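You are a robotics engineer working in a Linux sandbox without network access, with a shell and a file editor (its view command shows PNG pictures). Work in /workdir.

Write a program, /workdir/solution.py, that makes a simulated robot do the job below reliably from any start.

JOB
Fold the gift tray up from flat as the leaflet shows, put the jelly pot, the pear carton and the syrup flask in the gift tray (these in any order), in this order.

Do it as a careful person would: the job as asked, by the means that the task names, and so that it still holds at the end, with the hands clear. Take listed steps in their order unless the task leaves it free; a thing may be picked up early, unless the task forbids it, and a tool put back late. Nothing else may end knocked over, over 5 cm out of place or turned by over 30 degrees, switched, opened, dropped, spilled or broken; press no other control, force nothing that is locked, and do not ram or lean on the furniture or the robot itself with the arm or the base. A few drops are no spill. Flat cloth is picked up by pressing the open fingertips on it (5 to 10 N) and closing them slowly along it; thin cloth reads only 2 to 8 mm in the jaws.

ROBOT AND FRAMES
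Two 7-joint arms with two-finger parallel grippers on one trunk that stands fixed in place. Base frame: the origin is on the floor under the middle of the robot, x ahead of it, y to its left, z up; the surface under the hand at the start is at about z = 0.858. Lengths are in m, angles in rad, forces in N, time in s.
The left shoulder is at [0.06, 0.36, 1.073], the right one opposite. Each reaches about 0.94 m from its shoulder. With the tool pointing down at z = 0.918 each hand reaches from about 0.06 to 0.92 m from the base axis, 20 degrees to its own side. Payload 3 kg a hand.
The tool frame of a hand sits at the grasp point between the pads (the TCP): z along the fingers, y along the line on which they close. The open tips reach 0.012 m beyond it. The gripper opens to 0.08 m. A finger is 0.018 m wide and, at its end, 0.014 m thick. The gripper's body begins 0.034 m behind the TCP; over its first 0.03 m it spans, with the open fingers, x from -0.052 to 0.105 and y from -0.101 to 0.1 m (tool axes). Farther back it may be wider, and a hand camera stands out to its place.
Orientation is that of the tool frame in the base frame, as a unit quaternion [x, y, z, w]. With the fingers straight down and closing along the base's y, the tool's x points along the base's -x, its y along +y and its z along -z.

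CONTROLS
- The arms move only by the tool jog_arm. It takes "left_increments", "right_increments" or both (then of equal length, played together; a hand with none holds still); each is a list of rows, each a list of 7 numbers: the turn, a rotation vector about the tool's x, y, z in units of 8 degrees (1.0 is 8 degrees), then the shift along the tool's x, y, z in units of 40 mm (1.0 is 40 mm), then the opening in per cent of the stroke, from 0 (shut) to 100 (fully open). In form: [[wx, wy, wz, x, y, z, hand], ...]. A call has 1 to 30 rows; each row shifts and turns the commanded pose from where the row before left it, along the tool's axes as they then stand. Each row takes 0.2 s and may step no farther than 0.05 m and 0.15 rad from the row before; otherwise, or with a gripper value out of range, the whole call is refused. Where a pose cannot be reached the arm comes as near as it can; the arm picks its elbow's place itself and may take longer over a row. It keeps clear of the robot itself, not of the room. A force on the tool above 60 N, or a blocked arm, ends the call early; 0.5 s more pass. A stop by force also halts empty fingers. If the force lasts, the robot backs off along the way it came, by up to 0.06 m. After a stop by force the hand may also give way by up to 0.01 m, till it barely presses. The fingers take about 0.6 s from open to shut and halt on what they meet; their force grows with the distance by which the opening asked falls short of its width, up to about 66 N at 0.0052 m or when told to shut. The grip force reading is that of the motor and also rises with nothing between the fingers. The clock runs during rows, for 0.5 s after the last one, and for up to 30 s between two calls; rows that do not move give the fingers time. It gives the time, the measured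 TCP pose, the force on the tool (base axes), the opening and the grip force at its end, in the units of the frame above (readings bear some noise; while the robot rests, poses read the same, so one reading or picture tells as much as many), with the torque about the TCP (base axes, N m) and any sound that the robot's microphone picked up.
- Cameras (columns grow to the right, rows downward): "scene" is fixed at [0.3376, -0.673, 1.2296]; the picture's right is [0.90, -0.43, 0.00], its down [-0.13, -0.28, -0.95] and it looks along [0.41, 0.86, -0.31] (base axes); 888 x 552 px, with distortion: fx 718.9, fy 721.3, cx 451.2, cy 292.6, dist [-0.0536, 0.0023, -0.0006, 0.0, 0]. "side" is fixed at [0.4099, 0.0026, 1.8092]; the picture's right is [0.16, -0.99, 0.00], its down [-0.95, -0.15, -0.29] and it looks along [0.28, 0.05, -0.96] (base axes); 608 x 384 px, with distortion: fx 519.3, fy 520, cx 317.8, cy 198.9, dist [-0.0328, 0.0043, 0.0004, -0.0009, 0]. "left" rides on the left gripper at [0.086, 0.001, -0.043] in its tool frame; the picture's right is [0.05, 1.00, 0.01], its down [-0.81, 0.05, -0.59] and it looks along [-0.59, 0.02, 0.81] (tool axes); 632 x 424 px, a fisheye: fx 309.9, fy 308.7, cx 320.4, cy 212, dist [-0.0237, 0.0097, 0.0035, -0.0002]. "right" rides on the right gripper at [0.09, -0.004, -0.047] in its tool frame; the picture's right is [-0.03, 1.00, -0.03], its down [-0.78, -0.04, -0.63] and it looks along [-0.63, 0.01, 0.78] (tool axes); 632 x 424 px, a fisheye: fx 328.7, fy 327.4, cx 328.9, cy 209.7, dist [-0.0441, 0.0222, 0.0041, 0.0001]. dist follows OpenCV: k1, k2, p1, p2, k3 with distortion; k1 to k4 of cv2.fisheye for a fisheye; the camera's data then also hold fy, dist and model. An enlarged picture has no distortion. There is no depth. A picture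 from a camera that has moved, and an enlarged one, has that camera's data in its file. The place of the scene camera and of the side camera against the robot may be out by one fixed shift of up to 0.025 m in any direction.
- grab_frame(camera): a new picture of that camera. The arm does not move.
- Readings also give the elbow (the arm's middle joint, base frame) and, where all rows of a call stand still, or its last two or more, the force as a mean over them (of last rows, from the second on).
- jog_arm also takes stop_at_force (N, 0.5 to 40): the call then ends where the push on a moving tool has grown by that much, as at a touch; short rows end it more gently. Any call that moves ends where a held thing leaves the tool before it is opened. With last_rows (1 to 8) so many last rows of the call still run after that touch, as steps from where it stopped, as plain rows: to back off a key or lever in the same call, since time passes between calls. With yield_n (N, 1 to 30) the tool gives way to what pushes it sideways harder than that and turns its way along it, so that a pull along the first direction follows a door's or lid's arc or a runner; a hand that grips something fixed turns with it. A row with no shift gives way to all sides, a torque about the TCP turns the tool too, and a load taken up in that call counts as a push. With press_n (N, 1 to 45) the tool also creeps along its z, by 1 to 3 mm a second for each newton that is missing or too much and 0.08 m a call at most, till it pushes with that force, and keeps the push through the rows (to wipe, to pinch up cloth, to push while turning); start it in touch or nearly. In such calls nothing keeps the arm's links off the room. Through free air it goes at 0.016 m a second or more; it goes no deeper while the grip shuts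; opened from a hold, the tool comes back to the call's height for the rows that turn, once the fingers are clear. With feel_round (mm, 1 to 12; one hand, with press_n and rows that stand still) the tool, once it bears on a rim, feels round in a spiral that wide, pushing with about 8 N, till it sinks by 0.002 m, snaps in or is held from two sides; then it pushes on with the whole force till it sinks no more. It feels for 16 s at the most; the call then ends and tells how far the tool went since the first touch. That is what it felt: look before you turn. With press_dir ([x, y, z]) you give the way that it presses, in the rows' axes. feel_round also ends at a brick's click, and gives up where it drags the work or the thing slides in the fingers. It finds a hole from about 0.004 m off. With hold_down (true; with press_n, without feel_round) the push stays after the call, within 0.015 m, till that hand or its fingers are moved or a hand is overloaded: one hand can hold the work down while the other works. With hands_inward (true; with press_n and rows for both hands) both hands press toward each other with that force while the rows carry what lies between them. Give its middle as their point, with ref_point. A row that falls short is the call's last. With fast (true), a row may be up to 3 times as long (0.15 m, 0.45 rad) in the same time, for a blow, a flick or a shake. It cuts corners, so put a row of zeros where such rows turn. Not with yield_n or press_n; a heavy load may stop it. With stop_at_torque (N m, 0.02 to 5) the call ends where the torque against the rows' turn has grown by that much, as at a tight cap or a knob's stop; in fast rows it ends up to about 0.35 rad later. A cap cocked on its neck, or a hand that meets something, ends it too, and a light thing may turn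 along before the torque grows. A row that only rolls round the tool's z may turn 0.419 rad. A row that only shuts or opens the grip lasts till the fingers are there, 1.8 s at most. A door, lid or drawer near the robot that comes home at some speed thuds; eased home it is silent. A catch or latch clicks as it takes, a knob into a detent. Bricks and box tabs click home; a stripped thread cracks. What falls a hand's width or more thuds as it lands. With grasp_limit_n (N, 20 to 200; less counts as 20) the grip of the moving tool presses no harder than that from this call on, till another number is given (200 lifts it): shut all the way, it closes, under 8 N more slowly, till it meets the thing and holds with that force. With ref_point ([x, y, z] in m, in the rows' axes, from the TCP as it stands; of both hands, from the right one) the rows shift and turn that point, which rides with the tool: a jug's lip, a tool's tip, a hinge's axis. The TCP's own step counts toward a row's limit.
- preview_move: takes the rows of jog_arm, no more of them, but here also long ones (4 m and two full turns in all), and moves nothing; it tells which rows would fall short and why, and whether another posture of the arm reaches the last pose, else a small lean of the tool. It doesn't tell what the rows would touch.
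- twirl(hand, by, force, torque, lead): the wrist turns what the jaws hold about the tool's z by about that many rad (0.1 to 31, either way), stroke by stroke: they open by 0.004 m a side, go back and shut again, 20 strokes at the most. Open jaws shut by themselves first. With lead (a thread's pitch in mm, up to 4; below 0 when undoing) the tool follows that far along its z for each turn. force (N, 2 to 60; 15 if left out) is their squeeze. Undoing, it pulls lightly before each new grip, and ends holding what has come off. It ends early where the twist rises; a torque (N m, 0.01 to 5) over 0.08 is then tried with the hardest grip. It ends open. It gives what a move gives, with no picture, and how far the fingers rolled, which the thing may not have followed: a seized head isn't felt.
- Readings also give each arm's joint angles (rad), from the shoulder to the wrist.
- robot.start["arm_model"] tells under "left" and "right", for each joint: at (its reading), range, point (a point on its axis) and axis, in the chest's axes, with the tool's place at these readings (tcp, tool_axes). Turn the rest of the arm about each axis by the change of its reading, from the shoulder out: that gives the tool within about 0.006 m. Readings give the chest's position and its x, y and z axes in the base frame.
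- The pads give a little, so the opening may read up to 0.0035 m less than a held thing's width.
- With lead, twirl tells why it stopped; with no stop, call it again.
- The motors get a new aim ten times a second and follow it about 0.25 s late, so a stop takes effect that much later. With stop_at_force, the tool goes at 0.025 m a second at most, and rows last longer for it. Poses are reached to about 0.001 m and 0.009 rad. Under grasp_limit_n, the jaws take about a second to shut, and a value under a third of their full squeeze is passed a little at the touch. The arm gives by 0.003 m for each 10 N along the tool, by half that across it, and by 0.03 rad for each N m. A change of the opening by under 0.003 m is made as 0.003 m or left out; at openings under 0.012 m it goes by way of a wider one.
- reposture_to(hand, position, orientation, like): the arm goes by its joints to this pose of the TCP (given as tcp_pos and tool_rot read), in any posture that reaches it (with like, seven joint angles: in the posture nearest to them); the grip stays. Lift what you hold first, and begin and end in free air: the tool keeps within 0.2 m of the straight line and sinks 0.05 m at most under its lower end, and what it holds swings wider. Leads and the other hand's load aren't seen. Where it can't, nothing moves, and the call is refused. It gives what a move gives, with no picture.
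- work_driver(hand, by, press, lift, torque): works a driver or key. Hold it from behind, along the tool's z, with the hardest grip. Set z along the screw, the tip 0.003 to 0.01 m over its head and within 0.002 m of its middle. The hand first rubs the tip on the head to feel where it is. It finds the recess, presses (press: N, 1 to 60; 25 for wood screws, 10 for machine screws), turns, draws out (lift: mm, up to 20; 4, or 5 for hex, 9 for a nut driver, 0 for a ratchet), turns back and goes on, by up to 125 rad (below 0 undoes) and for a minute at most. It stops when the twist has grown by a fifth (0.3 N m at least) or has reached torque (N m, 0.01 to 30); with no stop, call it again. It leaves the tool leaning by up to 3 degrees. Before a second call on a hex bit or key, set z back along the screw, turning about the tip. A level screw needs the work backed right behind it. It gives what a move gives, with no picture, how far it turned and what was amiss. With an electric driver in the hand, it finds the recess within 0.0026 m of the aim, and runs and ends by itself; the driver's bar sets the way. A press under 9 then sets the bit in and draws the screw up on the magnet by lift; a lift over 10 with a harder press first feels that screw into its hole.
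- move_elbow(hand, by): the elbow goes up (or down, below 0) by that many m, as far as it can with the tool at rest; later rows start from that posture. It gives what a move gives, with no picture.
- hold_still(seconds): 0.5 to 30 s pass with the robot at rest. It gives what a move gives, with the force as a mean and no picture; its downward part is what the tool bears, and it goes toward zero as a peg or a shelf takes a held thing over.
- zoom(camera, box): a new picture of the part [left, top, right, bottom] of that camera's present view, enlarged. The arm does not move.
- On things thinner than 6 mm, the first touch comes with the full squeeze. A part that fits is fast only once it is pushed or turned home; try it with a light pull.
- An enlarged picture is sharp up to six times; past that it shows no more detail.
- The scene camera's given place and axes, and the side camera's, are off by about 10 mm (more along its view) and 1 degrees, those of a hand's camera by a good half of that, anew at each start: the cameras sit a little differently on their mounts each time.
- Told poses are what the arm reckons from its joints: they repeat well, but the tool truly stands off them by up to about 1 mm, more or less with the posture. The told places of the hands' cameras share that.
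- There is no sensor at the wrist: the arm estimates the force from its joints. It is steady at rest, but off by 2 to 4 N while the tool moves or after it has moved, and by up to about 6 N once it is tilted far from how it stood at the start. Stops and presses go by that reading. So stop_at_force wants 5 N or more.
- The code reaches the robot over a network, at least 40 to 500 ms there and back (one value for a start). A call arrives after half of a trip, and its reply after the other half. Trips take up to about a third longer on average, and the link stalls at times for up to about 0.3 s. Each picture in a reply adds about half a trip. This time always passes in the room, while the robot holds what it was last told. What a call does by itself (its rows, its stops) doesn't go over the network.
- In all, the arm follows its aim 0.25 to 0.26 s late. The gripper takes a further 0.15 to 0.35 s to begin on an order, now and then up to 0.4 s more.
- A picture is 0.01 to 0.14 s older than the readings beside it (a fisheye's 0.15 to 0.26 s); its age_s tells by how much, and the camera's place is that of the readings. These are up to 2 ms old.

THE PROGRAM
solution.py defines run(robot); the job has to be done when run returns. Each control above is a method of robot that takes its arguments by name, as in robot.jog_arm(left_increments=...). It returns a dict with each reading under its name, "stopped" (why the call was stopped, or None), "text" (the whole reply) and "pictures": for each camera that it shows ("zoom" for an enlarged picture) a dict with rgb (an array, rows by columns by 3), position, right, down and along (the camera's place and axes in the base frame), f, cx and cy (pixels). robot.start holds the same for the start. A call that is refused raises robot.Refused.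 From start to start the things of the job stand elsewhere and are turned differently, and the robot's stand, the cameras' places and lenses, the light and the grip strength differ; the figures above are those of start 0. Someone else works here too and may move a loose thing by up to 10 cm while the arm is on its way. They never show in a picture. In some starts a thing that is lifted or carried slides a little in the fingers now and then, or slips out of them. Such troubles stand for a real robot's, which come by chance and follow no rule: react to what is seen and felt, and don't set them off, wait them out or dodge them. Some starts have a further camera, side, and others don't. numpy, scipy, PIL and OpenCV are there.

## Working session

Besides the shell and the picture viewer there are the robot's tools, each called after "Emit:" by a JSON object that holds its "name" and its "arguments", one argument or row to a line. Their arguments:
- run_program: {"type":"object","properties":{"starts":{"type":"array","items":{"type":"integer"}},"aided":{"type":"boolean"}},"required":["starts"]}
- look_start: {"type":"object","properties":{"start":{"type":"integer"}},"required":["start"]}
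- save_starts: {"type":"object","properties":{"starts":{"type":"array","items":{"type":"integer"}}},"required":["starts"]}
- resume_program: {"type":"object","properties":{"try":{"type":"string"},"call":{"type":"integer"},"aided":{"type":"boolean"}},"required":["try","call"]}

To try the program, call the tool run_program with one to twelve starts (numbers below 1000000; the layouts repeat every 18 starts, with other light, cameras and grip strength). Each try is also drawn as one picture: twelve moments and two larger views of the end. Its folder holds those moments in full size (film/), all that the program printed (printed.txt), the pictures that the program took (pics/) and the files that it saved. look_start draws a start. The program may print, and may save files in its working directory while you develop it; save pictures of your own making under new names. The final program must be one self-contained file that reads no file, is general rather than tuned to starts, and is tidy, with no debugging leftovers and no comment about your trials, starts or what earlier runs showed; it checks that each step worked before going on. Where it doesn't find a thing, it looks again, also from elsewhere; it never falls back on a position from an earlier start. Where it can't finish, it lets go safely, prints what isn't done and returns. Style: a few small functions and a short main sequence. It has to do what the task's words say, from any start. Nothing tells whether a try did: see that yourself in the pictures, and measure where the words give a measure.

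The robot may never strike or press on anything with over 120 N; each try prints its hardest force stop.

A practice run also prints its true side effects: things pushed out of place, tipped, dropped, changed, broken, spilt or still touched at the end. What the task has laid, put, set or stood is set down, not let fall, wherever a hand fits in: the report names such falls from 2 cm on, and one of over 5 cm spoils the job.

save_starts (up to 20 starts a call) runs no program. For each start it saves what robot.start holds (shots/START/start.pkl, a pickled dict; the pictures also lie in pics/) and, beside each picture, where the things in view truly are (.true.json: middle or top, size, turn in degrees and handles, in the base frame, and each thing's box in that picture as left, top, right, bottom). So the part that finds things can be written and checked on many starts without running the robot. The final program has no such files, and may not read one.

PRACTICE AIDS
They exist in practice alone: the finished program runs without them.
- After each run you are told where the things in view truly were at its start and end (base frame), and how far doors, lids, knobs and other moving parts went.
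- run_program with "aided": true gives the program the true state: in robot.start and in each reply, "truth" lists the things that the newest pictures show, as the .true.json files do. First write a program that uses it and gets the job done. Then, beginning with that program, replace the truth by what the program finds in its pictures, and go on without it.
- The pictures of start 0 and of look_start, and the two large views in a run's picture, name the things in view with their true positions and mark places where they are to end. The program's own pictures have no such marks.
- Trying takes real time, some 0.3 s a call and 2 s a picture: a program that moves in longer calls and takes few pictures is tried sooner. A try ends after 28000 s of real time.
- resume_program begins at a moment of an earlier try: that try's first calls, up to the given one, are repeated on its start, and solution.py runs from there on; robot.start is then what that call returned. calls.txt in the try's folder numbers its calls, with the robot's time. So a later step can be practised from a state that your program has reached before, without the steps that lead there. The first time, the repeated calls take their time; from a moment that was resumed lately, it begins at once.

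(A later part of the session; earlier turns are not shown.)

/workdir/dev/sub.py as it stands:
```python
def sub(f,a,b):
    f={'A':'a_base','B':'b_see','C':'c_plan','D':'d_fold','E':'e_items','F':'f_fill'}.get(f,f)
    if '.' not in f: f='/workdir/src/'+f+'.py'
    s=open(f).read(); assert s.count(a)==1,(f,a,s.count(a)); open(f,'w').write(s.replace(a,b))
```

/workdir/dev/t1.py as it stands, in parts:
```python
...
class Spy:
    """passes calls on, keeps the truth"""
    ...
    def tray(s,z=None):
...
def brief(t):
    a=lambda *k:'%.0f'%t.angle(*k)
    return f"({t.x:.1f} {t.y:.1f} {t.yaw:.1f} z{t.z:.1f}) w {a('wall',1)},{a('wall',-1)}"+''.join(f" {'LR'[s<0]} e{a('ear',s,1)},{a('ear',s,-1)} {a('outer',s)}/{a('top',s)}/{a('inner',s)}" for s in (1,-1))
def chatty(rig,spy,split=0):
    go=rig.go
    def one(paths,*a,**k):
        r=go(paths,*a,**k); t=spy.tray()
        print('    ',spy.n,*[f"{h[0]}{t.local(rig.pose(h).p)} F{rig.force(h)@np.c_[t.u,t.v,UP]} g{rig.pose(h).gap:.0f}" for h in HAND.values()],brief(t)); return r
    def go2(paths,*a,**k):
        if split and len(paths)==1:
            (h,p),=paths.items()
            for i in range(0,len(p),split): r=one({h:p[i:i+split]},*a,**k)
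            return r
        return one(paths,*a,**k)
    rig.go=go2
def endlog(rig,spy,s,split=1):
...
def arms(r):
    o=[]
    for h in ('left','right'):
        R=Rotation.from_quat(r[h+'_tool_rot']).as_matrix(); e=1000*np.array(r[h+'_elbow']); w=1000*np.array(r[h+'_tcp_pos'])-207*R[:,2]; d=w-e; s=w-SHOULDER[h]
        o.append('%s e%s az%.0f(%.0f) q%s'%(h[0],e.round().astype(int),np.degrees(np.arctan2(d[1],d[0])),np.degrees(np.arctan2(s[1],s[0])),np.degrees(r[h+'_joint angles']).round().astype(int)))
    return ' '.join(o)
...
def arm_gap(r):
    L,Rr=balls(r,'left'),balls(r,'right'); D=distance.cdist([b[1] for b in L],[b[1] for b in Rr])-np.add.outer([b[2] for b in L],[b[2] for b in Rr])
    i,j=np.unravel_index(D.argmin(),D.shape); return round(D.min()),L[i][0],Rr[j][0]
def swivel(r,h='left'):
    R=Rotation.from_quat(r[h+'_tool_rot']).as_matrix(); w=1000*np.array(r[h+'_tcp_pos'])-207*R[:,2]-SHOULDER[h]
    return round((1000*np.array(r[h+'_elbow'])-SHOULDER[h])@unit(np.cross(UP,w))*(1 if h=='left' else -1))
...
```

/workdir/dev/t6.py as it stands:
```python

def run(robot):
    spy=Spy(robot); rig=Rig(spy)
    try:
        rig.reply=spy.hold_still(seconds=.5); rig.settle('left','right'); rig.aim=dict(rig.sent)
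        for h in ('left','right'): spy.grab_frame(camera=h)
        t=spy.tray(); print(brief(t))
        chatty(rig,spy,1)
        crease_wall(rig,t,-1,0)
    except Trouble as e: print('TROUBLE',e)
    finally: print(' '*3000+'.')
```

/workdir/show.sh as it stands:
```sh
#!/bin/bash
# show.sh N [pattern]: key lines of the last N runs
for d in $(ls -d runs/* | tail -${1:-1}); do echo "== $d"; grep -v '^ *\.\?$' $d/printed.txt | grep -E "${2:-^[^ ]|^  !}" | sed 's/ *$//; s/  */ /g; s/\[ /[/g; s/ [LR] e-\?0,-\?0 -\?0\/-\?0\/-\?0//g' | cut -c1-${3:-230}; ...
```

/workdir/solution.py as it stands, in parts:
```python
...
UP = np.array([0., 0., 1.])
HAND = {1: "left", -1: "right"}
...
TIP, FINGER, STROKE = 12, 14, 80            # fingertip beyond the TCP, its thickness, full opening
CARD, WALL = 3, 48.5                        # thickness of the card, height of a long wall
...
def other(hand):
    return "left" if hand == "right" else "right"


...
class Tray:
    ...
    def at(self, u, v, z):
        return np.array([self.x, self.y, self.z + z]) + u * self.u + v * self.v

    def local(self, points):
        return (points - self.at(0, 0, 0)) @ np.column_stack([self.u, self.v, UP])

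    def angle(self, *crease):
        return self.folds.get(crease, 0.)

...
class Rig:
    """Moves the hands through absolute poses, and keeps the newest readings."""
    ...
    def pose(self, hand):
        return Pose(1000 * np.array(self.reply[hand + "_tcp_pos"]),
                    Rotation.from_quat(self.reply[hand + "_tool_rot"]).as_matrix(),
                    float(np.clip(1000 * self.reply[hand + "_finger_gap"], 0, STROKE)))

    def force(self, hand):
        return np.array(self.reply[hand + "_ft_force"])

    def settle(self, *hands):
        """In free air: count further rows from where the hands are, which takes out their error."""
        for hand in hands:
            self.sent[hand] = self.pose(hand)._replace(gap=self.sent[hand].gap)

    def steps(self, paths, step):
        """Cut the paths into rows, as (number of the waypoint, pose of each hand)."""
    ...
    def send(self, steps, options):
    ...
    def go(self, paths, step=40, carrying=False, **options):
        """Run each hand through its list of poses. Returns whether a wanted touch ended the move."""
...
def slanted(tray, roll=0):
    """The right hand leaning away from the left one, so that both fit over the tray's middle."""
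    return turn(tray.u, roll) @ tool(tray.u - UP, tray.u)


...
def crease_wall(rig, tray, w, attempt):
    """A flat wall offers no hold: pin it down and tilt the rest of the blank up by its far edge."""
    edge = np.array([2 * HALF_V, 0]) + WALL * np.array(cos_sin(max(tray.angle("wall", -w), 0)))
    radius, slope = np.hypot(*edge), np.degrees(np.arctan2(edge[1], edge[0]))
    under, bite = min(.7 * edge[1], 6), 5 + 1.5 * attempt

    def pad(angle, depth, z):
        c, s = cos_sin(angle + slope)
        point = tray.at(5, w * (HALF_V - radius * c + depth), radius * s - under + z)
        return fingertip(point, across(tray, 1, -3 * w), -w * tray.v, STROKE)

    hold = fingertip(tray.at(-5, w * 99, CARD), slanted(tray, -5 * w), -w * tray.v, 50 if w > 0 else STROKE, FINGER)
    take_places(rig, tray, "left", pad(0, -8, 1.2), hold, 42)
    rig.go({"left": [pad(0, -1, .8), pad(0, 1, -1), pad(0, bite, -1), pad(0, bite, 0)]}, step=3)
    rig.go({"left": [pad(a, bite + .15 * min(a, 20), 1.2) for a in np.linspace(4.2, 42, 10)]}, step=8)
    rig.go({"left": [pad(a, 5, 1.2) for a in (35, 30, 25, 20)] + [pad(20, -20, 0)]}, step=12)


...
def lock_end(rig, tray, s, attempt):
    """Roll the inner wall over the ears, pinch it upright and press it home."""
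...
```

```bash
cd /workdir && ./show.sh 1 . 170
```

```text
== runs/119_start41
(496.0 186.0 -4.2 z869.5) w 13,0 L e0,0 1/-0/0 R e1,-0 1/-0/0
 4 l[4.8 82.2 40.5] F[0.5 -0.4 -0.9] g80 r[-6.7 -152.1 42.7] F[0.3 -1.7 0.2] g80 (496.4 186.2 -4.2 z869.5) w 13,1 L e0,0 1/-0/0 R e1,-0 1/-0/0
 5 l[4.9 82.2 20.2] F[0.4 -0.8 1. ] g80 r[-7.1 -152.1 21.4] F[-0.5 -3.1 7.3] g80 (496.4 186.6 -4.2 z869.5) w 13,-0 L e0,0 1/-0/0 R e1,0 1/-0/0
 6 l[4.9 82.2 20.3] F[0.4 -0.7 0.8] g80 r[-7.2 -152.4 20.5] F[-0.6 -2. 13.8] g80 (496.4 186.8 -4.2 z869.5) w 13,-0 L e0,0 1/-0/0 R e1,0 1/-0/0
 7 l[4.7 81.9 20.6] F[0.6 -0.7 0.6] g80 r[-7.4 -152.4 19.9] F[-2.4 -3.2 22.6] g80 (496.4 186.8 -4.2 z869.5) w 13,-0 L e0,0 1/-0/0 R e1,0 1/-0/0
 8 l[4.6 81.8 20.6] F[0.4 -0.7 0.7] g80 r[-6.5 -151.9 19.4] F[0.9 -1.8 27.4] g80 (496.4 186.8 -4.2 z869.5) w 13,-0 L e0,0 1/-0/0 R e1,0 1/-0/0
 9 l[4.6 81.9 20.6] F[0.5 -0.7 0.6] g80 r[-5.9 -152.3 19.2] F[0.5 -2. 30.9] g80 (496.4 186.8 -4.2 z869.5) w 13,-0 L e0,0 1/-0/0 R e1,0 1/-0/0
 10 l[4.6 81.8 20.6] F[0.6 -0.6 0.6] g80 r[-5.5 -152.5 19. ] F[-0.5 -2.2 34.1] g80 (496.4 186.8 -4.2 z869.5) w 13,-0 L e0,0 1/-0/0 R e1,0 1/-0/0
 11 l[4.6 81.8 20.7] F[0.6 -0.6 0.6] g80 r[-5.8 -152.2 18.8] F[-0.8 -2.2 36.2] g80 (496.4 186.8 -4.2 z869.5) w 13,-0 L e0,0 1/-0/0 R e1,0 1/-0/0
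 12 l[4.6 81.8 20.5] F[0.4 -0.7 0.6] g80 r[-5.9 -152.3 18.3] F[-0.5 -2.2 37.8] g80 (496.4 186.8 -4.2 z869.7) w 13,-0 L e0,0 1/-0/0 R e1,0 1/-0/0
 13 l[4.6 81.7 20.5] F[0.4 -0.7 0.6] g80 r[-5.6 -152.2 18.2] F[-0.5 -2.1 39.9] g80 (496.4 186.8 -4.2 z869.7) w 13,-0 L e0,0 1/-0/0 R e1,0 1/-0/0
 14 l[4.6 81.7 20.5] F[0.6 -0.6 0.6] g80 r[-5.5 -152.6 17.9] F[-0.2 -1.9 43.1] g80 (496.4 186.8 -4.2 z869.7) w 13,-0 L e0,1 1/-0/0 R e1,1 1/-0/0
 15 l[4.5 74.4 19.9] F[0.9 0.1 -1. ] g80 r[-5.5 -152.7 17.8] F[-0.3 -1.8 42.8] g80 (496.4 186.8 -4.2 z869.7) w 13,-0 L e0,1 1/-0/0 R e1,1 1/-0/0
 16 l[4.6 72.9 18.3] F[-0.2 0.9 -0.6] g80 r[-5.5 -152.6 18. ] F[-0.3 -2. 43.2] g80 (496.4 186.8 -4.2 z869.5) w 13,-0 L e0,1 1/-0/0 R e1,1 1/-0/0
 17 l[4.5 72.2 19.8] F[-0.1 9.6 0.6] g80 r[-5.6 -152.5 18. ] F[-0.3 -1.9 43.2] g80 (496.4 186.8 -4.2 z869.5) w 16,-0 L e0,1 1/-0/0 R e1,1 1/-0/0
 18 l[4.5 71.8 20.9] F[-0.1 9.5 -0.5] g80 r[-5.5 -152.5 18. ] F[-0.2 -1.9 43.3] g80 (496.4 186.8 -4.2 z869.5) w 17,-0 L e0,1 1/-0/0 R e1,1 1/-0/0
 19 l[4.5 69.2 31.5] F[0.8 5.7 -1.4] g80 r[-5.5 -152.5 15. ] F[-0.2 -1.9 43. ] g80 (496.4 186.8 -4.2 z872.5) w 24,2 L e0,1 1/-0/0 R e1,1 1/-0/0
 20 l[4.1 66.5 40. ] F[0.8 6.6 -2.3] g80 r[-5. -152.1 11. ] F[-0.2 -1.8 43.3] g80 (496.0 186.8 -4.0 z876.5) w 27,6 L e0,1 1/-0/0 R e1,1 1/-0/0
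 21 l[4.8 62.7 48.7] F[0.3 7.5 -1.5] g80 r[-5.4 -151.5 6.2] F[-0.1 -1.8 42.7] g80 (495.4 186.8 -4.2 z881.3) w 30,9 L e0,1 1/-0/0 R e1,1 1/-0/0
 22 l[4.6 59. 55.8] F[-0.1 6.9 -0.7] g80 r[-5.3 -150.9 1.3] F[0.1 -1.9 43. ] g80 (494.6 186.8 -4.2 z886.3) w 31,12 L e0,1 1/-0/0 R e1,1 1/-0/0
 23 l[4.7 54.8 63.3] F[-0.5 7.3 -0.3] g80 r[-5.2 -149.8 -3.9] F[-0.2 -2.6 43.5] g80 (493.4 186.8 -4.2 z891.5) w 33,14 L e0,1 1/-0/0 R e1,1 1/-0/0
 24 l[4.6 49.8 70.2] F[-1.1 5.6 -0.4] g80 r[-4.1 -149.8 -8.7] F[0.1 -4.9 42.6] g80 (492.0 186.8 -4.0 z896.3) w 35,17 L e0,1 1/-0/0 R e1,1 1/-0/0
 25 l[4.5 45.2 76.3] F[0.4 7.6 0.3] g80 r[-3.9 -149.6 -14.9] F[-0.1 -7.3 43.4] g79 (490.2 187.0 -4.0 z902.5) w 36,17 L e0,1 1/-0/0 R e1,1 1/-0/0
 26 l[4.6 40.2 81. ] F[1.3 7.7 1.3] g80 r[-3.8 -147.8 -21.1] F[0.1 -8. 44. ] g79 (488.0 187.2 -4.0 z908.7) w 37,17 L e0,1 1/-0/0 R e1,1 1/-0/0
 27 l[4.7 34.4 86.6] F[0.3 7. 2.1] g80 r[-4.1 -145.5 -26. ] F[0.2 -7.7 43.7] g79 (485.6 187.2 -4.2 z913.7) w 39,19 L e0,1 1/-0/0 R e1,1 1/-0/0
 28 l[4.1 28. 90.9] F[-0.8 6.7 1.6] g80 r[-4.6 -142.3 -31.6] F[-0. -8.2 44. ] g79 (482.4 188.0 -4.2 z919.3) w 39,22 L e0,1 1/-0/0 R e1,1 1/-0/0
 29 l[4.7 40.6 82.9] F[1.3 2.8 1.6] g80 r[-4.4 -147.3 -23.9] F[0.3 -9.5 39.8] g79 (486.4 187.0 -4.2 z909.5) w 30,24 L e0,1 1/-0/0 R e1,1 1/-0/0
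 30 l[4.5 47.6 75.2] F[1.3 0.6 1.4] g80 r[-4.1 -149.9 -19. ] F[0.6 -9.7 39.7] g79 (489.0 187.0 -4.0 z904.5) w 28,22 L e0,1 1/-0/0 R e1,1 1/-0/0
 31 l[4.4 52.6 68.2] F[2.7 1.6 0.6] g80 r[-4.5 -152.1 -12.1] F[0.3 -10.2 40.7] g79 (491.2 186.8 -4.2 z897.7) w 27,20 L e0,1 1/-0/0 R e1,1 1/-0/0
 32 l[4.5 57.7 60.3] F[1. 1.8 0.5] g80 r[-4.1 -153.8 -5.8] F[0.2 -9.8 40.6] g79 (493.0 186.8 -4.0 z891.5) w 26,18 L e0,1 1/-0/0 R e1,1 1/-0/0
 33 l[4.1 78.6 76. ] F[0.1 -1.7 -1. ] g80 r[-4.8 -157.1 11.4] F[0.6 -9.5 39.7] g79 (496.2 186.8 -4.2 z874.3) w 18,4 L e0,1 1/-0/0 R e1,1 1/-0/0
```

```bash
cd /workdir && python3 - <<'E'
exec(open('/workdir/dev/sub.py').read())
sub('D','tray.at(-5, w * 99, CARD), slanted(tray, -5 * w), -w * tray.v, 50 if w > 0 else STROKE, FINGER)','tray.at(-5, w * 87, CARD), slanted(tray, -5 * w), -w * tray.v, STROKE, FINGER)')
E
cat src/*.py dev/t1.py dev/t6.py > solution.py; grep -l "w \* 99" runs/*/solution.py | head -2; grep -h "hold = fingertip(tray.at(-5" runs/*/solution.py | uniq -c
```

```text
runs/056_start16/solution.py
runs/056_start2/solution.py
    107     hold = fingertip(tray.at(-5, w * 99, CARD), slanted(tray, -5 * w), -w * tray.v, 50 if w > 0 else STROKE, FINGER)
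```

Emit:
{"name": "resume_program", "arguments": {
  "try": "118_start41",
  "call": 69,
  "aided": true
}}

```text
start 41: the program ran to its end; ended at 168 s after 32 calls; force stops 0; side effects: gift tray back is still touched; picture: runs/120_start41/film.png
truly, at the start (base frame, m): gift tray middle [0.67, 0.102, 0.871], turned 94.0 degrees; jelly pot middle [0.564, -0.212, 0.914], turned 150.0 degrees; gift tray inside top [0.666, 0.101, 0.873], turned 94.0 degrees; pear carton middle [0.657, -0.214, 0.923], turned -132.0 degrees; syrup flask middle [0.739, -0.205, 0.951], turned -110.0 degrees; gift tray right back ear middle [0.572, 0.235, 0.871], turned to 0.0 degrees (shut 90.0, open 0.0); gift tray right outer wall middle [0.661, 0.239, 0.871], turned to 0.0 degrees (shut 90.0, open 0.0); gift tray right wall top middle [0.66, 0.266, 0.871], turned to 0.0 degrees (shut 90.0, open 0.0); gift tray right inner wall middle [0.658, 0.293, 0.871], turned to 0.0 degrees (shut 90.0, open 0.0); gift tray back wall middle [0.579, 0.096, 0.871], turned to 0.0 degrees (shut 90.0, open 0.0); gift tray right front ear middle [0.75, 0.246, 0.871], turned to 0.0 degrees (shut 90.0, open 0.0); juice glass middle [0.684, 0.436, 0.912], turned 86.0 degrees; hazelnut cup middle [0.639, -0.376, 0.907], turned -100.0 degrees; gift tray right board middle [0.649, -0.21, 0.875], turned -94.0 degrees; gift tray front wall middle [0.76, 0.107, 0.871], turned to 0.0 degrees (shut 90.0, open 0.0); orange half middle [0.799, 0.433, 0.902], turned 86.0 degrees
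truly, at the end (base frame, m): gift tray middle [0.495, 0.187, 0.886], turned 86.0 degrees; jelly pot middle [0.564, -0.212, 0.914], turned 150.0 degrees; gift tray inside top [0.491, 0.187, 0.887], turned 86.0 degrees; pear carton middle [0.657, -0.214, 0.923], turned -132.0 degrees; syrup flask middle [0.739, -0.205, 0.951], turned -110.0 degrees; gift tray front wall middle [0.58, 0.181, 0.914], turned to 17.6 degrees (shut 90.0, open 0.0); gift tray back wall middle [0.406, 0.193, 0.871], turned to 13.1 degrees (shut 90.0, open 0.0); gift tray right front ear middle [0.589, 0.319, 0.913], turned to 0.5 degrees (shut 90.0, open 0.0); gift tray left back ear middle [0.397, 0.054, 0.871], turned to 0.5 degrees (shut 90.0, open 0.0); gift tray left front ear middle [0.568, 0.042, 0.913], turned to 0.6 degrees (shut 90.0, open 0.0); gift tray right back ear middle [0.418, 0.332, 0.871], turned to 0.4 degrees (shut 90.0, open 0.0); gift tray right outer wall middle [0.505, 0.324, 0.887], turned to 2.7 degrees (shut 90.0, open 0.0); gift tray left outer wall middle [0.484, 0.05, 0.887], turned to 2.7 degrees (shut 90.0, open 0.0); gift tray right wall top middle [0.506, 0.351, 0.889], turned to -0.0 degrees (shut 90.0, open 0.0); gift tray left wall top middle [0.482, 0.023, 0.889], turned to -0.0 degrees (shut 90.0, open 0.0); gift tray right inner wall middle [0.508, 0.378, 0.89], turned to 0.0 degrees (shut 90.0, open 0.0)
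truly, parts that move: gift tray right back ear turns from 90 (shut) to 0 (open) degrees: 0 at the start, 0 to 0.4 on the way, 0.4 at the end; gift tray right outer wall turns from 90 (shut) to 0 (open) degrees: 0 at the start, 0 to 2.7 on the way, 2.7 at the end; gift tray right wall top turns from 90 (shut) to 0 (open) degrees: 0 at the start, 0 to 0 on the way, -0 at the end; gift tray right inner wall turns from 90 (shut) to 0 (open) degrees: 0 at the start, 0 to 0 on the way, 0 at the end; gift tray back wall turns from 90 (shut) to 0 (open) degrees: 0 at the start, -0.1 to 39.4 on the way, 13.1 at the end; gift tray right front ear turns from 90 (shut) to 0 (open) degrees: 0 at the start, 0 to 0.5 on the way, 0.5 at the end; gift tray front wall turns from 90 (shut) to 0 (open) degrees: 0 at the start, 0 to 34.1 on the way, 17.6 at the end; gift tray left outer wall turns from 90 (shut) to 0 (open) degrees: 1 at the start, 0.9 to 2.7 on the way, 2.7 at the end
                                                                                                                                                                                                                                                                                                                                                                                                                                                                                                                                                                                                                                                                                                                                                                                                                                                                                                                                                                                                                                                                                                                                                                                                                                                                                                                                                                                                                                                                          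                                                                                                                                                                                                                                                                                                                                                                                                                                                                                                                                                                                                                                                                                                                                                                                                                                                                                                                                                                                                                                                                                                                        .
```

```bash
cd /workdir && ./show.sh 1 . 130 | tail -20
```

```text
 13 l[4.4 81.4 20.9] F[0.3 -0.8 0.9] g80 r[-4.6 -141.6 18.3] F[0.3 -3.8 41.9] g80 (496.6 187.0 -4.2 z869.5) w 13,-0 L e0,0 1/-0/0 
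 14 l[4.1 74.6 19.9] F[0.5 0.7 -0.6] g80 r[-4.6 -141.6 18.3] F[0.3 -3.8 41.8] g80 (496.6 187.0 -4.2 z869.5) w 13,-0 L e0,0 1/-0/0 
 15 l[4. 72.8 18.8] F[-0.2 2.7 0.4] g80 r[-4.7 -141.5 18.3] F[0.4 -3.8 41.9] g80 (496.6 187.0 -4.2 z869.5) w 13,-0 L e0,0 1/-0/0 R
 16 l[4.1 72.3 20.1] F[0.5 9.9 1.5] g80 r[-4.6 -141.4 18.3] F[0.4 -3.9 42.4] g80 (496.6 187.0 -4.2 z869.5) w 16,-0 L e0,0 1/-0/0 R
 17 l[4.3 71.8 21.2] F[0.4 9.9 -0.1] g80 r[-4.6 -141.4 18.3] F[0.2 -3.8 41.9] g80 (496.6 187.0 -4.2 z869.5) w 17,-0 L e0,0 1/-0/0 
 18 l[4.1 68.7 31.6] F[-0.2 7.1 -1.5] g80 r[-4.6 -141.4 15.5] F[0.2 -3.7 41.5] g80 (496.6 187.0 -4.2 z872.3) w 26,2 L e0,0 1/-0/0 
 19 l[4.2 66. 40. ] F[-0.3 6.9 -0.9] g80 r[-4.5 -141. 11.5] F[0.3 -3.7 41.8] g80 (496.2 187.0 -4.2 z876.3) w 28,5 L e0,0 1/-0/0 R 
 20 l[4.3 62.5 49.1] F[-1.3 5.4 -1.3] g80 r[-4.6 -140.4 7.3] F[0.3 -3.9 41.6] g80 (495.6 187.0 -4.2 z880.5) w 31,9 L e0,0 2/-0/0 R
 21 l[4.3 59.1 56.4] F[-0.1 6.6 -1.1] g80 r[-4.4 -139.5 2.5] F[0.4 -4.1 41.3] g80 (494.6 187.0 -4.2 z885.3) w 31,13 L e0,0 2/-0/0 
 22 l[4.3 53.7 64.8] F[1.2 7.2 -0.7] g80 r[-4.4 -138.6 -1.7] F[0.4 -4. 41.7] g80 (493.6 187.0 -4.2 z889.5) w 34,17 L e0,0 2/-0/0 R
 23 l[4.5 49.4 71.7] F[-0.5 5.7 -1.5] g80 r[-4.2 -136.8 -6.5] F[0.4 -4. 41.7] g80 (491.8 187.0 -4.2 z894.3) w 34,21 L e0,0 2/-0/0 
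 24 l[4.6 45. 77.3] F[0.4 6.2 -1. ] g80 r[-4.3 -134.6 -11.6] F[0.4 -4.2 41.6] g80 (489.6 187.2 -4.2 z899.5) w 34,26 L e0,0 2/-0/0 
 25 l[4.7 39.3 84.2] F[-1.4 5.3 -1.5] g80 r[-4.1 -132.3 -16.4] F[0.5 -4.2 42.1] g80 (487.2 187.2 -4.2 z904.3) w 32,30 L e0,0 2/-0/
 26 l[4.2 34.3 90.1] F[0.2 5.2 -0.2] g80 r[-4.7 -129.2 -20.6] F[0.4 -4.1 42.3] g80 (484.2 188.0 -4.2 z908.5) w 31,35 L e0,0 2/-0/0
 27 l[4.2 28.2 95.7] F[-0.4 4.3 -0.2] g80 r[-4.1 -125.9 -24.8] F[0.4 -3.9 41.6] g80 (481.0 188.0 -4.0 z912.7) w 30,39 L e0,0 2/-0/
 28 l[4.1 40.5 85.3] F[-0.5 1.8 0.9] g80 r[-4.6 -130.5 -18.8] F[0.6 -4.2 42.3] g80 (485.4 187.8 -4.2 z906.7) w 26,33 L e0,0 2/-0/0
 29 l[4.8 47.5 77.5] F[1. 1.3 1.4] g80 r[-4.1 -133.4 -13.8] F[0.5 -4.1 42.4] g80 (488.2 187.2 -4.2 z901.7) w 25,28 L e0,0 2/-0/0 R
 30 l[4. 53.4 69.6] F[2.3 2.1 2. ] g80 r[-4.3 -135.8 -8.7] F[0.4 -4. 42.2] g80 (490.6 187.2 -4.2 z896.5) w 25,24 L e0,0 2/-0/0 R e
 31 l[4.3 58.4 60.8] F[0. 1.8 0.6] g80 r[-4.3 -137.7 -3.7] F[0.5 -3.9 42. ] g80 (492.6 187.0 -4.2 z891.5) w 24,19 L e0,0 3/-0/0 R 
 32 l[4.1 80.6 65.7] F[1.4 -1.7 -1.4] g80 r[-4.4 -139.6 3.3] F[0.4 -3.6 41.8] g80 (494.6 187.0 -4.2 z884.5) w 18,13 L e0,0 3/-0/0 
```

```bash
cd /workdir && cat > dev/t6.py <<'E'

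def run(robot):
    spy=Spy(robot); rig=Rig(spy)
    try:
        rig.reply=spy.hold_still(seconds=.5); rig.settle('left','right'); rig.aim=dict(rig.sent)
        for h in ('left','right'): spy.grab_frame(camera=h)
        t=spy.tray(); print(brief(t))
        s=-1; h=HAND[s]; send=rig.send
        def snd(steps,options):
            send(steps,options); t=spy.tray(); q=rig.pose(h); p=t.local(q.p); F=rig.force(h)@np.c_[s*t.u,t.v,UP]; A=lambda *k:'%.1f'%t.angle(*k)
            print(f"E{spy.n} rows{len(steps)} wp{steps[0][0]} {s*p[0]-q.gap/2:.0f}..{s*p[0]+q.gap/2:.0f} z{p[2]-12:.1f} F{F[0]:.0f},{F[1]:.0f},{F[2]:.0f} g{q.gap:.1f}/{rig.reply[h+'_grasp_force']:.0f} e{A('ear',s,1)},{A('ear',s,-1)} {A('outer',s)}/{A('top',s)}/{A('inner',s)}",rig.reply['stopped'])
        rig.send=snd
        lock_end(rig,t,-1,0)
    except Trouble as e: print('TROUBLE',e)
    finally: print(' '*3000+'.')
E
cat src/*.py dev/t1.py dev/t6.py > solution.py
```

```text
(no output)
```

Emit:
{"name": "resume_program", "arguments": {
  "try": "118_start40",
  "call": 246,
  "aided": true
}}

```text
start 40: the program ran to its end; ended at 445 s after 13 calls; force stops 1, the hardest at 60 N; side effects: gift tray is still touched; gift tray left side is still touched; gift tray left inner is still touched; picture: runs/121_start40/film.png
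truly, at the start (base frame, m): gift tray middle [0.735, 0.206, 0.857], turned 65.0 degrees; jelly pot middle [0.551, -0.071, 0.899], turned -104.0 degrees; gift tray inside top [0.732, 0.208, 0.859], turned 65.0 degrees; pear carton middle [0.633, -0.087, 0.912], turned -139.0 degrees; syrup flask middle [0.704, -0.12, 0.931], turned -46.0 degrees; gift tray right board middle [0.627, -0.096, 0.862], turned -106.0 degrees; hazelnut cup middle [0.58, -0.33, 0.893], turned -176.0 degrees; gift tray back wall middle [0.653, 0.244, 0.857], turned to 0.0 degrees (shut 90.0, open 0.0); gift tray left inner wall middle [0.654, 0.032, 0.857], turned to 0.0 degrees (shut 90.0, open 0.0); gift tray right back ear middle [0.713, 0.37, 0.857], turned to 0.0 degrees (shut 90.0, open 0.0); gift tray left wall top middle [0.666, 0.057, 0.857], turned to 0.0 degrees (shut 90.0, open 0.0); gift tray left back ear middle [0.596, 0.118, 0.857], turned to 0.0 degrees (shut 90.0, open 0.0); gift tray left outer wall middle [0.677, 0.081, 0.857], turned to 0.0 degrees (shut 90.0, open 0.0); gift tray right outer wall middle [0.794, 0.331, 0.857], turned to 0.0 degrees (shut 90.0, open 0.0); gift tray left front ear middle [0.757, 0.042, 0.857], turned to 0.0 degrees (shut 90.0, open 0.0); gift tray right wall top middle [0.805, 0.355, 0.857], turned to 0.0 degrees (shut 90.0, open 0.0)
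truly, at the end (base frame, m): gift tray middle [0.507, 0.311, 0.857], turned 80.0 degrees; jelly pot middle [0.551, -0.071, 0.899], turned -104.0 degrees; gift tray inside top [0.503, 0.312, 0.859], turned 80.0 degrees; pear carton middle [0.633, -0.087, 0.912], turned -139.0 degrees; syrup flask middle [0.704, -0.12, 0.931], turned -46.0 degrees; gift tray left inner wall middle [0.489, 0.212, 0.891], turned to 139.0 degrees (shut 90.0, open 0.0); gift tray left outer wall middle [0.487, 0.2, 0.882], turned to 90.5 degrees (shut 90.0, open 0.0); gift tray left wall top middle [0.487, 0.201, 0.909], turned to 13.6 degrees (shut 90.0, open 0.0); gift tray left back ear middle [0.45, 0.21, 0.881], turned to 90.0 degrees (shut 90.0, open 0.0); gift tray left front ear middle [0.525, 0.196, 0.881], turned to 90.0 degrees (shut 90.0, open 0.0); gift tray right back ear middle [0.49, 0.426, 0.881], turned to 89.5 degrees (shut 90.0, open 0.0); gift tray back wall middle [0.441, 0.323, 0.881], turned to 87.9 degrees (shut 90.0, open 0.0); gift tray right inner wall middle [0.527, 0.416, 0.882], turned to 90.3 degrees (shut 90.0, open 0.0); gift tray right outer wall middle [0.528, 0.423, 0.881], turned to 89.4 degrees (shut 90.0, open 0.0); gift tray right wall top middle [0.527, 0.42, 0.905], turned to 88.9 degrees (shut 90.0, open 0.0); gift tray right front ear middle [0.565, 0.413, 0.881], turned to 89.5 degrees (shut 90.0, open 0.0)
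truly, parts that move: gift tray back wall turns from 90 (shut) to 0 (open) degrees: 0 at the start, -0.1 to 161.5 on the way, 87.9 at the end; gift tray left inner wall turns from 90 (shut) to 0 (open) degrees: 0 at the start, 0 to 139 on the way, 139 at the end; gift tray right back ear turns from 90 (shut) to 0 (open) degrees: 0 at the start, -78.9 to 154.5 on the way, 89.5 at the end; gift tray left wall top turns from 90 (shut) to 0 (open) degrees: 0 at the start, 0 to 13.7 on the way, 13.6 at the end; gift tray left back ear turns from 90 (shut) to 0 (open) degrees: 0 at the start, -78.9 to 154.2 on the way, 90 at the end; gift tray left outer wall turns from 90 (shut) to 0 (open) degrees: 0 at the start, -0.1 to 90.5 on the way, 90.5 at the end; gift tray right outer wall turns from 90 (shut) to 0 (open) degrees: 0 at the start, -0.1 to 90.6 on the way, 89.4 at the end; gift tray left front ear turns from 90 (shut) to 0 (open) degrees: 0 at the start, -66.6 to 153.8 on the way, 90 at the end
                                                                                                                                                                                                                                                                                                                                                                                                                                                                                                                                                                                                                                                                                                                                                                                                                                                                                                                                                                                                                                                                                                                                                                                                                                                                                                                                                                                                                                         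                                                                                                                                                                                                                                                                                                                                                                                                                                                                                                                                                                                                                                                                                                                                                                                                                                                                                                                                                                                                                                                                                                                                                         .
```

```bash
cd /workdir && ./show.sh 1 '^[^ ]|^  !' 230 | tail -32; for d in runs/117* runs/111*; do echo $d $(grep -c "left the tool" $d/printed.txt) $(grep "left the tool" $d/printed.txt | awk '{print $2}' | tr '\n' ' '); done
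```

```text
== runs/121_start40
(506.0 312.0 -10.1 z855.5) w 0,88 L e90,90 89/89/90 R e81,81 31/1/40
E4 rows15 wp0 224..224 z57.5 F1,-1,-0 g0.0/45 e81.4,81.3 31.4/1.4/39.5 None
E5 rows7 wp0 224..224 z38.1 F1,-0,-0 g0.0/44 e81.4,81.3 31.3/1.4/39.4 None
E6 rows2 wp0 225..225 z38.3 F1,-0,-0 g0.0/45 e81.4,81.3 31.2/1.4/39.4 None
E7 rows2 wp0 225..225 z38.3 F1,-0,-0 g0.0/45 e81.4,81.3 31.1/1.4/39.4 None
E8 rows2 wp0 225..225 z38.4 F1,-0,0 g0.0/45 e81.4,81.3 31.0/1.4/39.4 None
E9 rows1 wp0 225..225 z38.4 F1,-0,0 g0.0/45 e81.4,81.3 31.0/1.4/39.4 None
E10 rows1 wp0 225..225 z38.4 F1,-0,-0 g0.0/45 e81.4,81.3 30.9/1.4/39.4 None
E11 rows26 wp0 89..128 z38.5 F1,1,3 g38.4/0 e89.3,89.3 86.5/12.1/118.6 None
E12 rows4 wp0 89..128 z30.3 F1,2,3 g38.7/1 e89.4,89.4 87.6/11.2/129.9 None
 ! 13 stopped in row 5 (left hand): the force on the tool passed its limit at 60 N (the readings are from after the stop); the commanded pose is now the measured one
E13 rows7 wp0 93..115 z23.9 F1,1,-1 g21.4/4 e90.0,90.0 90.5/13.7/139.0 stopped in row 5 (left hand): the force on the tool passed its limit at 60 N (the readings are from after the stop); the commanded pose is now the measured one
TROUBLE stopped in row 5 (left hand): the force on the tool passed its limit at 60 N (the readings are from after the stop); the commanded pose is now the measured one
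runs/117_start12 1 183
runs/117_start14 0
runs/117_start16 0
runs/111_start11 3 241 358 the
runs/111_start12 0
runs/111_start13 2 169 241
runs/111_start14 0
runs/111_start15 2 175 221
runs/111_start16 2 266 the
runs/111_start9 0
```

```bash
cd /workdir && python3 -c "
import cv2
im=cv2.imread('runs/121_start40/film.png'); print(im.shape); cv2.imwrite('v/a.png',im[600:])"
```

```text
(1000, 1280, 3)
```

View /workdir/v/a.png

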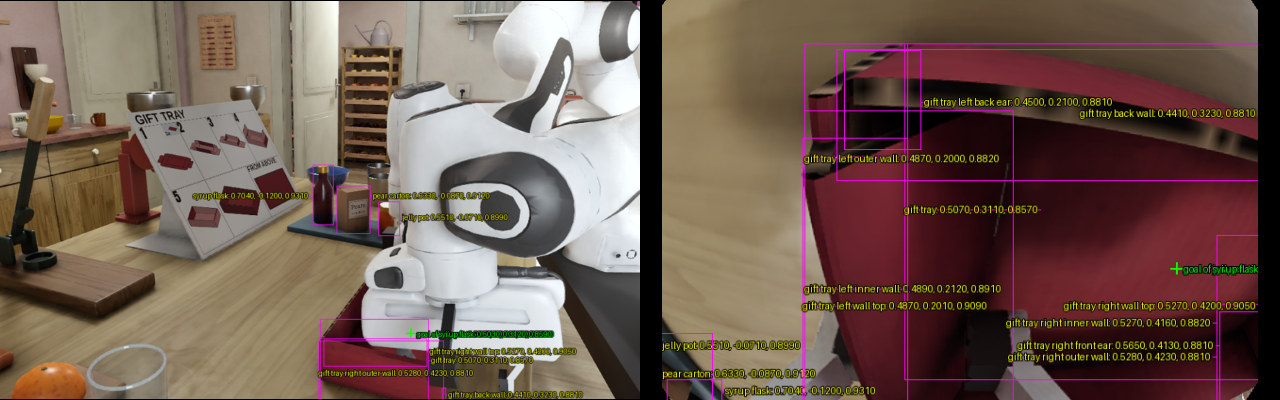

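```bash
cd /workdir && python3 - <<'E'
s=open('dev/t6.py').read()
s=s.replace("""",rig.reply['stopped'])""","""",rig.force(other(h)),t.local(rig.pose(other(h)).p),arm_gap(rig.reply),swivel(rig.reply),swivel(rig.reply,'right'))""")
s=s.replace("        lock_end(rig,t,-1,0)","""        go=rig.go
        def go2(paths,*a,**k):
            if list(paths)==[h] and 'stop_at_force' not in k:
                for p in paths[h]: r=go({h:[p]},*a,**k)
                return r
            return go(paths,*a,**k)
        rig.go=go2
        try: lock_end(rig,t,-1,0)
        finally:
            print(arms(rig.reply))
            with suppress(Exception): spy.grab_frame(camera='side')""")
open('dev/t6.py','w').write(s)
E
cat src/*.py dev/t1.py dev/t6.py > solution.py
```

```text
(no output)
```

Emit:
{"name": "resume_program", "arguments": {
  "try": "118_start40",
  "call": 246,
  "aided": true
}}

```text
start 40: the program ran to its end; ended at 490 s after 61 calls; force stops 0; side effects: gift tray is still touched; picture: runs/122_start40/film.png
truly, at the start (base frame, m): gift tray middle [0.735, 0.206, 0.857], turned 65.0 degrees; jelly pot middle [0.551, -0.071, 0.899], turned -104.0 degrees; gift tray inside top [0.732, 0.208, 0.859], turned 65.0 degrees; pear carton middle [0.633, -0.087, 0.912], turned -139.0 degrees; syrup flask middle [0.704, -0.12, 0.931], turned -46.0 degrees; gift tray right board middle [0.627, -0.096, 0.862], turned -106.0 degrees; hazelnut cup middle [0.58, -0.33, 0.893], turned -176.0 degrees; gift tray back wall middle [0.653, 0.244, 0.857], turned to 0.0 degrees (shut 90.0, open 0.0); gift tray left inner wall middle [0.654, 0.032, 0.857], turned to 0.0 degrees (shut 90.0, open 0.0); gift tray right back ear middle [0.713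, 0.37, 0.857], turned to 0.0 degrees (shut 90.0, open 0.0); gift tray left wall top middle [0.666, 0.057, 0.857], turned to 0.0 degrees (shut 90.0, open 0.0); gift tray left back ear middle [0.596, 0.118, 0.857], turned to 0.0 degrees (shut 90.0, open 0.0); gift tray left outer wall middle [0.677, 0.081, 0.857], turned to 0.0 degrees (shut 90.0, open 0.0); gift tray right outer wall middle [0.794, 0.331, 0.857], turned to 0.0 degrees (shut 90.0, open 0.0); gift tray left front ear middle [0.757, 0.042, 0.857], turned to 0.0 degrees (shut 90.0, open 0.0); gift tray right wall top middle [0.805, 0.355, 0.857], turned to 0.0 degrees (shut 90.0, open 0.0)
truly, at the end (base frame, m): gift tray middle [0.507, 0.311, 0.857], turned 80.0 degrees; jelly pot middle [0.551, -0.071, 0.899], turned -104.0 degrees; gift tray inside top [0.504, 0.311, 0.859], turned 80.0 degrees; pear carton middle [0.633, -0.087, 0.912], turned -139.0 degrees; syrup flask middle [0.704, -0.12, 0.931], turned -46.0 degrees; gift tray left inner wall middle [0.488, 0.206, 0.882], turned to 91.4 degrees (shut 90.0, open 0.0); gift tray left outer wall middle [0.487, 0.199, 0.881], turned to 89.4 degrees (shut 90.0, open 0.0); gift tray left wall top middle [0.487, 0.202, 0.905], turned to 87.8 degrees (shut 90.0, open 0.0); gift tray left back ear middle [0.451, 0.209, 0.88], turned to 89.6 degrees (shut 90.0, open 0.0); gift tray left front ear middle [0.524, 0.195, 0.88], turned to 89.6 degrees (shut 90.0, open 0.0); gift tray back wall middle [0.442, 0.323, 0.881], turned to 89.4 degrees (shut 90.0, open 0.0); gift tray right inner wall middle [0.527, 0.415, 0.882], turned to 90.3 degrees (shut 90.0, open 0.0); gift tray right outer wall middle [0.528, 0.422, 0.881], turned to 89.4 degrees (shut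 90.0, open 0.0); gift tray right wall top middle [0.527, 0.419, 0.905], turned to 88.9 degrees (shut 90.0, open 0.0); gift tray right front ear middle [0.564, 0.412, 0.88], turned to 89.6 degrees (shut 90.0, open 0.0); gift tray front wall middle [0.573, 0.298, 0.881], turned to 89.4 degrees (shut 90.0, open 0.0)
truly, parts that move: gift tray back wall turns from 90 (shut) to 0 (open) degrees: 0 at the start, 0 to 89.4 on the way, 89.4 at the end; gift tray left inner wall turns from 90 (shut) to 0 (open) degrees: 0 at the start, 0 to 140.7 on the way, 91.4 at the end; gift tray right back ear turns from 90 (shut) to 0 (open) degrees: 0 at the start, 0 to 89.6 on the way, 89.6 at the end; gift tray left wall top turns from 90 (shut) to 0 (open) degrees: 0 at the start, 0 to 89.2 on the way, 87.8 at the end; gift tray left back ear turns from 90 (shut) to 0 (open) degrees: 0 at the start, 0 to 90.2 on the way, 89.6 at the end; gift tray left outer wall turns from 90 (shut) to 0 (open) degrees: 0 at the start, 0 to 90.7 on the way, 89.4 at the end; gift tray right outer wall turns from 90 (shut) to 0 (open) degrees: 0 at the start, 0 to 89.4 on the way, 89.4 at the end; gift tray left front ear turns from 90 (shut) to 0 (open) degrees: 0 at the start, 0 to 90.2 on the way, 89.6 at the end
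                                                                                                                                                                                                                                                                                                                                                                                                                                                                                                                                                                                                                                                                                                                                                                                                                                                                                                                                                                                                                                                                                                                                                                                                                                                                                                                                                                                                                                                                                                                                                                                                                                                                                                                                                                                                                                                                                                                                                                                                                                                                                                                                                                                                                                                                                                                                                                                                                                                                                                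                                                                                                  .
```

```bash
cd /workdir && ./show.sh 1 '^[^ ]|^  !' 230 | tail -32; ls $(ls -d runs/* | tail -1)/pics
```

```text
E31 rows2 wp0 105..114 z8.3 F5,-2,33 g9.3/10 e89.8,89.8 90.3/63.8/115.8 [2. -1.8 14.9] [75.9 -79.5 23.8] (93, 'bulge', 'bulge') 242 3
E32 rows2 wp0 105..114 z8.0 F4,-1,36 g9.3/10 e89.7,89.7 90.1/67.9/112.0 [2.2 -1.8 14.9] [75.9 -79.5 23.8] (93, 'bulge', 'bulge') 242 4
 ! 33 heard: click, click 15.1 38.1
E33 rows2 wp0 105..114 z6.5 F3,1,38 g9.3/12 e89.6,89.6 89.6/80.4/100.0 [2. -1.8 15.1] [75.9 -79.5 23.8] (94, 'bulge', 'bulge') 242 3
E34 rows1 wp0 105..114 z6.5 F1,2,32 g9.3/12 e89.6,89.6 89.6/80.4/100.0 [1.6 -1.9 15.2] [75.9 -79.5 23.7] (94, 'bulge', 'bulge') 242 3
E35 rows1 wp0 105..114 z6.5 F1,2,32 g9.3/12 e89.6,89.6 89.6/80.4/100.0 [1.6 -1.9 15.3] [75.9 -79.5 23.7] (94, 'bulge', 'bulge') 242 3
E36 rows7 wp0 103..116 z6.6 F1,0,1 g13.4/0 e89.6,89.6 89.4/84.6/94.5 [0.5 -2. 16.2] [76. -79.4 23.6] (92, 'bulge', 'bulge') 242 4
E37 rows1 wp0 103..116 z6.6 F0,0,0 g13.4/0 e89.6,89.6 89.4/84.6/94.5 [0.5 -1.9 16.1] [76. -79.4 23.6] (92, 'bulge', 'bulge') 242 4
E38 rows1 wp0 103..116 z6.6 F0,0,0 g13.4/0 e89.6,89.6 89.4/84.6/94.5 [0.5 -1.9 16.1] [76. -79.4 23.6] (92, 'bulge', 'bulge') 242 4
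E39 rows1 wp0 103..116 z6.6 F0,0,0 g13.4/0 e89.6,89.6 89.4/84.6/94.5 [0.5 -1.9 16.1] [76. -79.4 23.6] (92, 'bulge', 'bulge') 242 4
E40 rows1 wp0 103..116 z6.6 F0,0,0 g13.4/0 e89.6,89.6 89.4/84.6/94.5 [0.6 -1.9 16.1] [76. -79.4 23.6] (92, 'bulge', 'bulge') 242 4
E41 rows1 wp0 103..116 z6.6 F0,0,0 g13.4/0 e89.6,89.6 89.4/84.6/94.5 [0.5 -1.8 16.1] [76. -79.4 23.6] (92, 'bulge', 'bulge') 242 4
E42 rows1 wp0 103..116 z6.6 F0,0,0 g13.4/0 e89.6,89.6 89.4/84.6/94.5 [0.5 -1.8 16. ] [76. -79.4 23.6] (92, 'bulge', 'bulge') 242 4
E43 rows3 wp0 101..115 z6.5 F2,-1,8 g13.4/0 e90.0,90.0 90.5/84.6/94.5 [0.9 -1.9 15.8] [76. -79.4 23.7] (92, 'bulge', 'bulge') 242 4
E44 rows3 wp0 101..114 z6.3 F5,-2,16 g13.4/0 e90.0,90.0 90.5/85.2/94.5 [1.4 -1.7 15.5] [76. -79.5 23.7] (93, 'bulge', 'bulge') 242 3
E45 rows2 wp0 101..114 z6.1 F2,-1,20 g13.4/0 e90.0,90.0 90.5/86.2/94.4 [1.4 -1.7 15.3] [76. -79.5 23.7] (93, 'bulge', 'bulge') 242 3
E46 rows2 wp0 101..114 z5.7 F5,-3,26 g13.4/1 e90.0,90.0 90.5/88.4/92.1 [1.8 -1.5 15.1] [76. -79.5 23.7] (94, 'bulge', 'bulge') 242 3
E47 rows2 wp0 102..115 z5.7 F2,-2,28 g13.8/1 e90.0,90.0 90.5/88.5/92.1 [1.8 -1.6 15.1] [75. -79.4 23.7] (93, 'bulge', 'bulge') 242 4
E48 rows1 wp0 102..115 z5.7 F3,-2,30 g13.8/2 e90.0,90.0 90.5/88.6/92.0 [1.9 -1.7 15.1] [75. -79.4 23.8] (94, 'bulge', 'bulge') 242 3
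E49 rows1 wp0 102..115 z5.6 F3,-1,33 g13.8/2 e89.9,89.9 90.5/88.7/91.9 [1.9 -1.6 15. ] [75. -79.4 23.8] (94, 'bulge', 'bulge') 242 4
E50 rows1 wp0 102..115 z5.6 F2,-1,34 g13.4/2 e89.8,89.8 90.3/88.9/91.7 [2. -1.7 15.1] [75. -79.4 23.8] (94, 'bulge', 'bulge') 242 3
E51 rows1 wp0 102..115 z5.6 F1,-0,38 g13.4/1 e89.7,89.7 90.1/89.1/91.5 [1.9 -1.6 15.1] [75. -79.4 23.8] (95, 'bulge', 'bulge') 242 4
E52 rows1 wp0 102..115 z5.6 F2,-1,39 g13.4/1 e89.7,89.7 90.2/89.2/91.4 [2. -1.6 15. ] [75. -79.4 23.8] (95, 'bulge', 'bulge') 242 4
E53 rows1 wp0 102..116 z5.6 F-0,0,34 g13.4/0 e89.6,89.6 90.0/89.2/91.4 [1.8 -1.8 15.2] [75. -79.4 23.7] (95, 'bulge', 'bulge') 242 4
E54 rows8 wp0 103..117 z6.2 F1,0,-0 g13.4/0 e89.6,89.6 89.4/87.8/91.4 [0.3 -1.9 16.1] [75. -79.4 23.6] (92, 'bulge', 'bulge') 242 4
E55 rows1 wp0 103..117 z6.2 F1,0,-0 g13.4/0 e89.6,89.6 89.4/87.8/91.4 [0.3 -1.8 16.1] [75. -79.4 23.6] (92, 'bulge', 'bulge') 242 4
E56 rows1 wp0 103..117 z6.2 F1,0,-0 g13.4/0 e89.6,89.6 89.4/87.8/91.4 [0.4 -1.9 16.2] [75. -79.4 23.6] (92, 'bulge', 'bulge') 242 4
E57 rows1 wp0 78..138 z6.8 F1,-1,-1 g60.2/0 e89.6,89.6 89.4/87.8/91.4 [0.4 -1.8 16.1] [75.1 -79.4 23.6] (90, 'bulge', 'bulge') 242 4
E58 rows1 wp0 78..138 z6.9 F1,-1,-1 g60.2/0 e89.6,89.6 89.4/87.8/91.4 [0.4 -1.7 16.1] [75.1 -79.4 23.6] (90, 'bulge', 'bulge') 242 5
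E59 rows1 wp0 78..138 z7.0 F1,-1,-1 g60.2/0 e89.6,89.6 89.4/87.8/91.4 [0.3 -1.8 16.1] [75.2 -79.3 23.6] (90, 'bulge', 'bulge') 242 5
E60 rows1 wp0 78..138 z6.9 F1,-1,-1 g60.2/0 e89.6,89.6 89.4/87.8/91.4 [0.4 -1.7 16.2] [75.2 -79.3 23.6] (90, 'bulge', 'bulge') 242 5
l e[106 606 1282] az-30(4) q[81 -48 -90 147 -58 66 -63] r e[232 -148 1253] az52(52) q[50 42 2 86 2 54 61]
288_left.json
288_left.png
289_right.json
289_right.png
349_side.json
349_side.png
```

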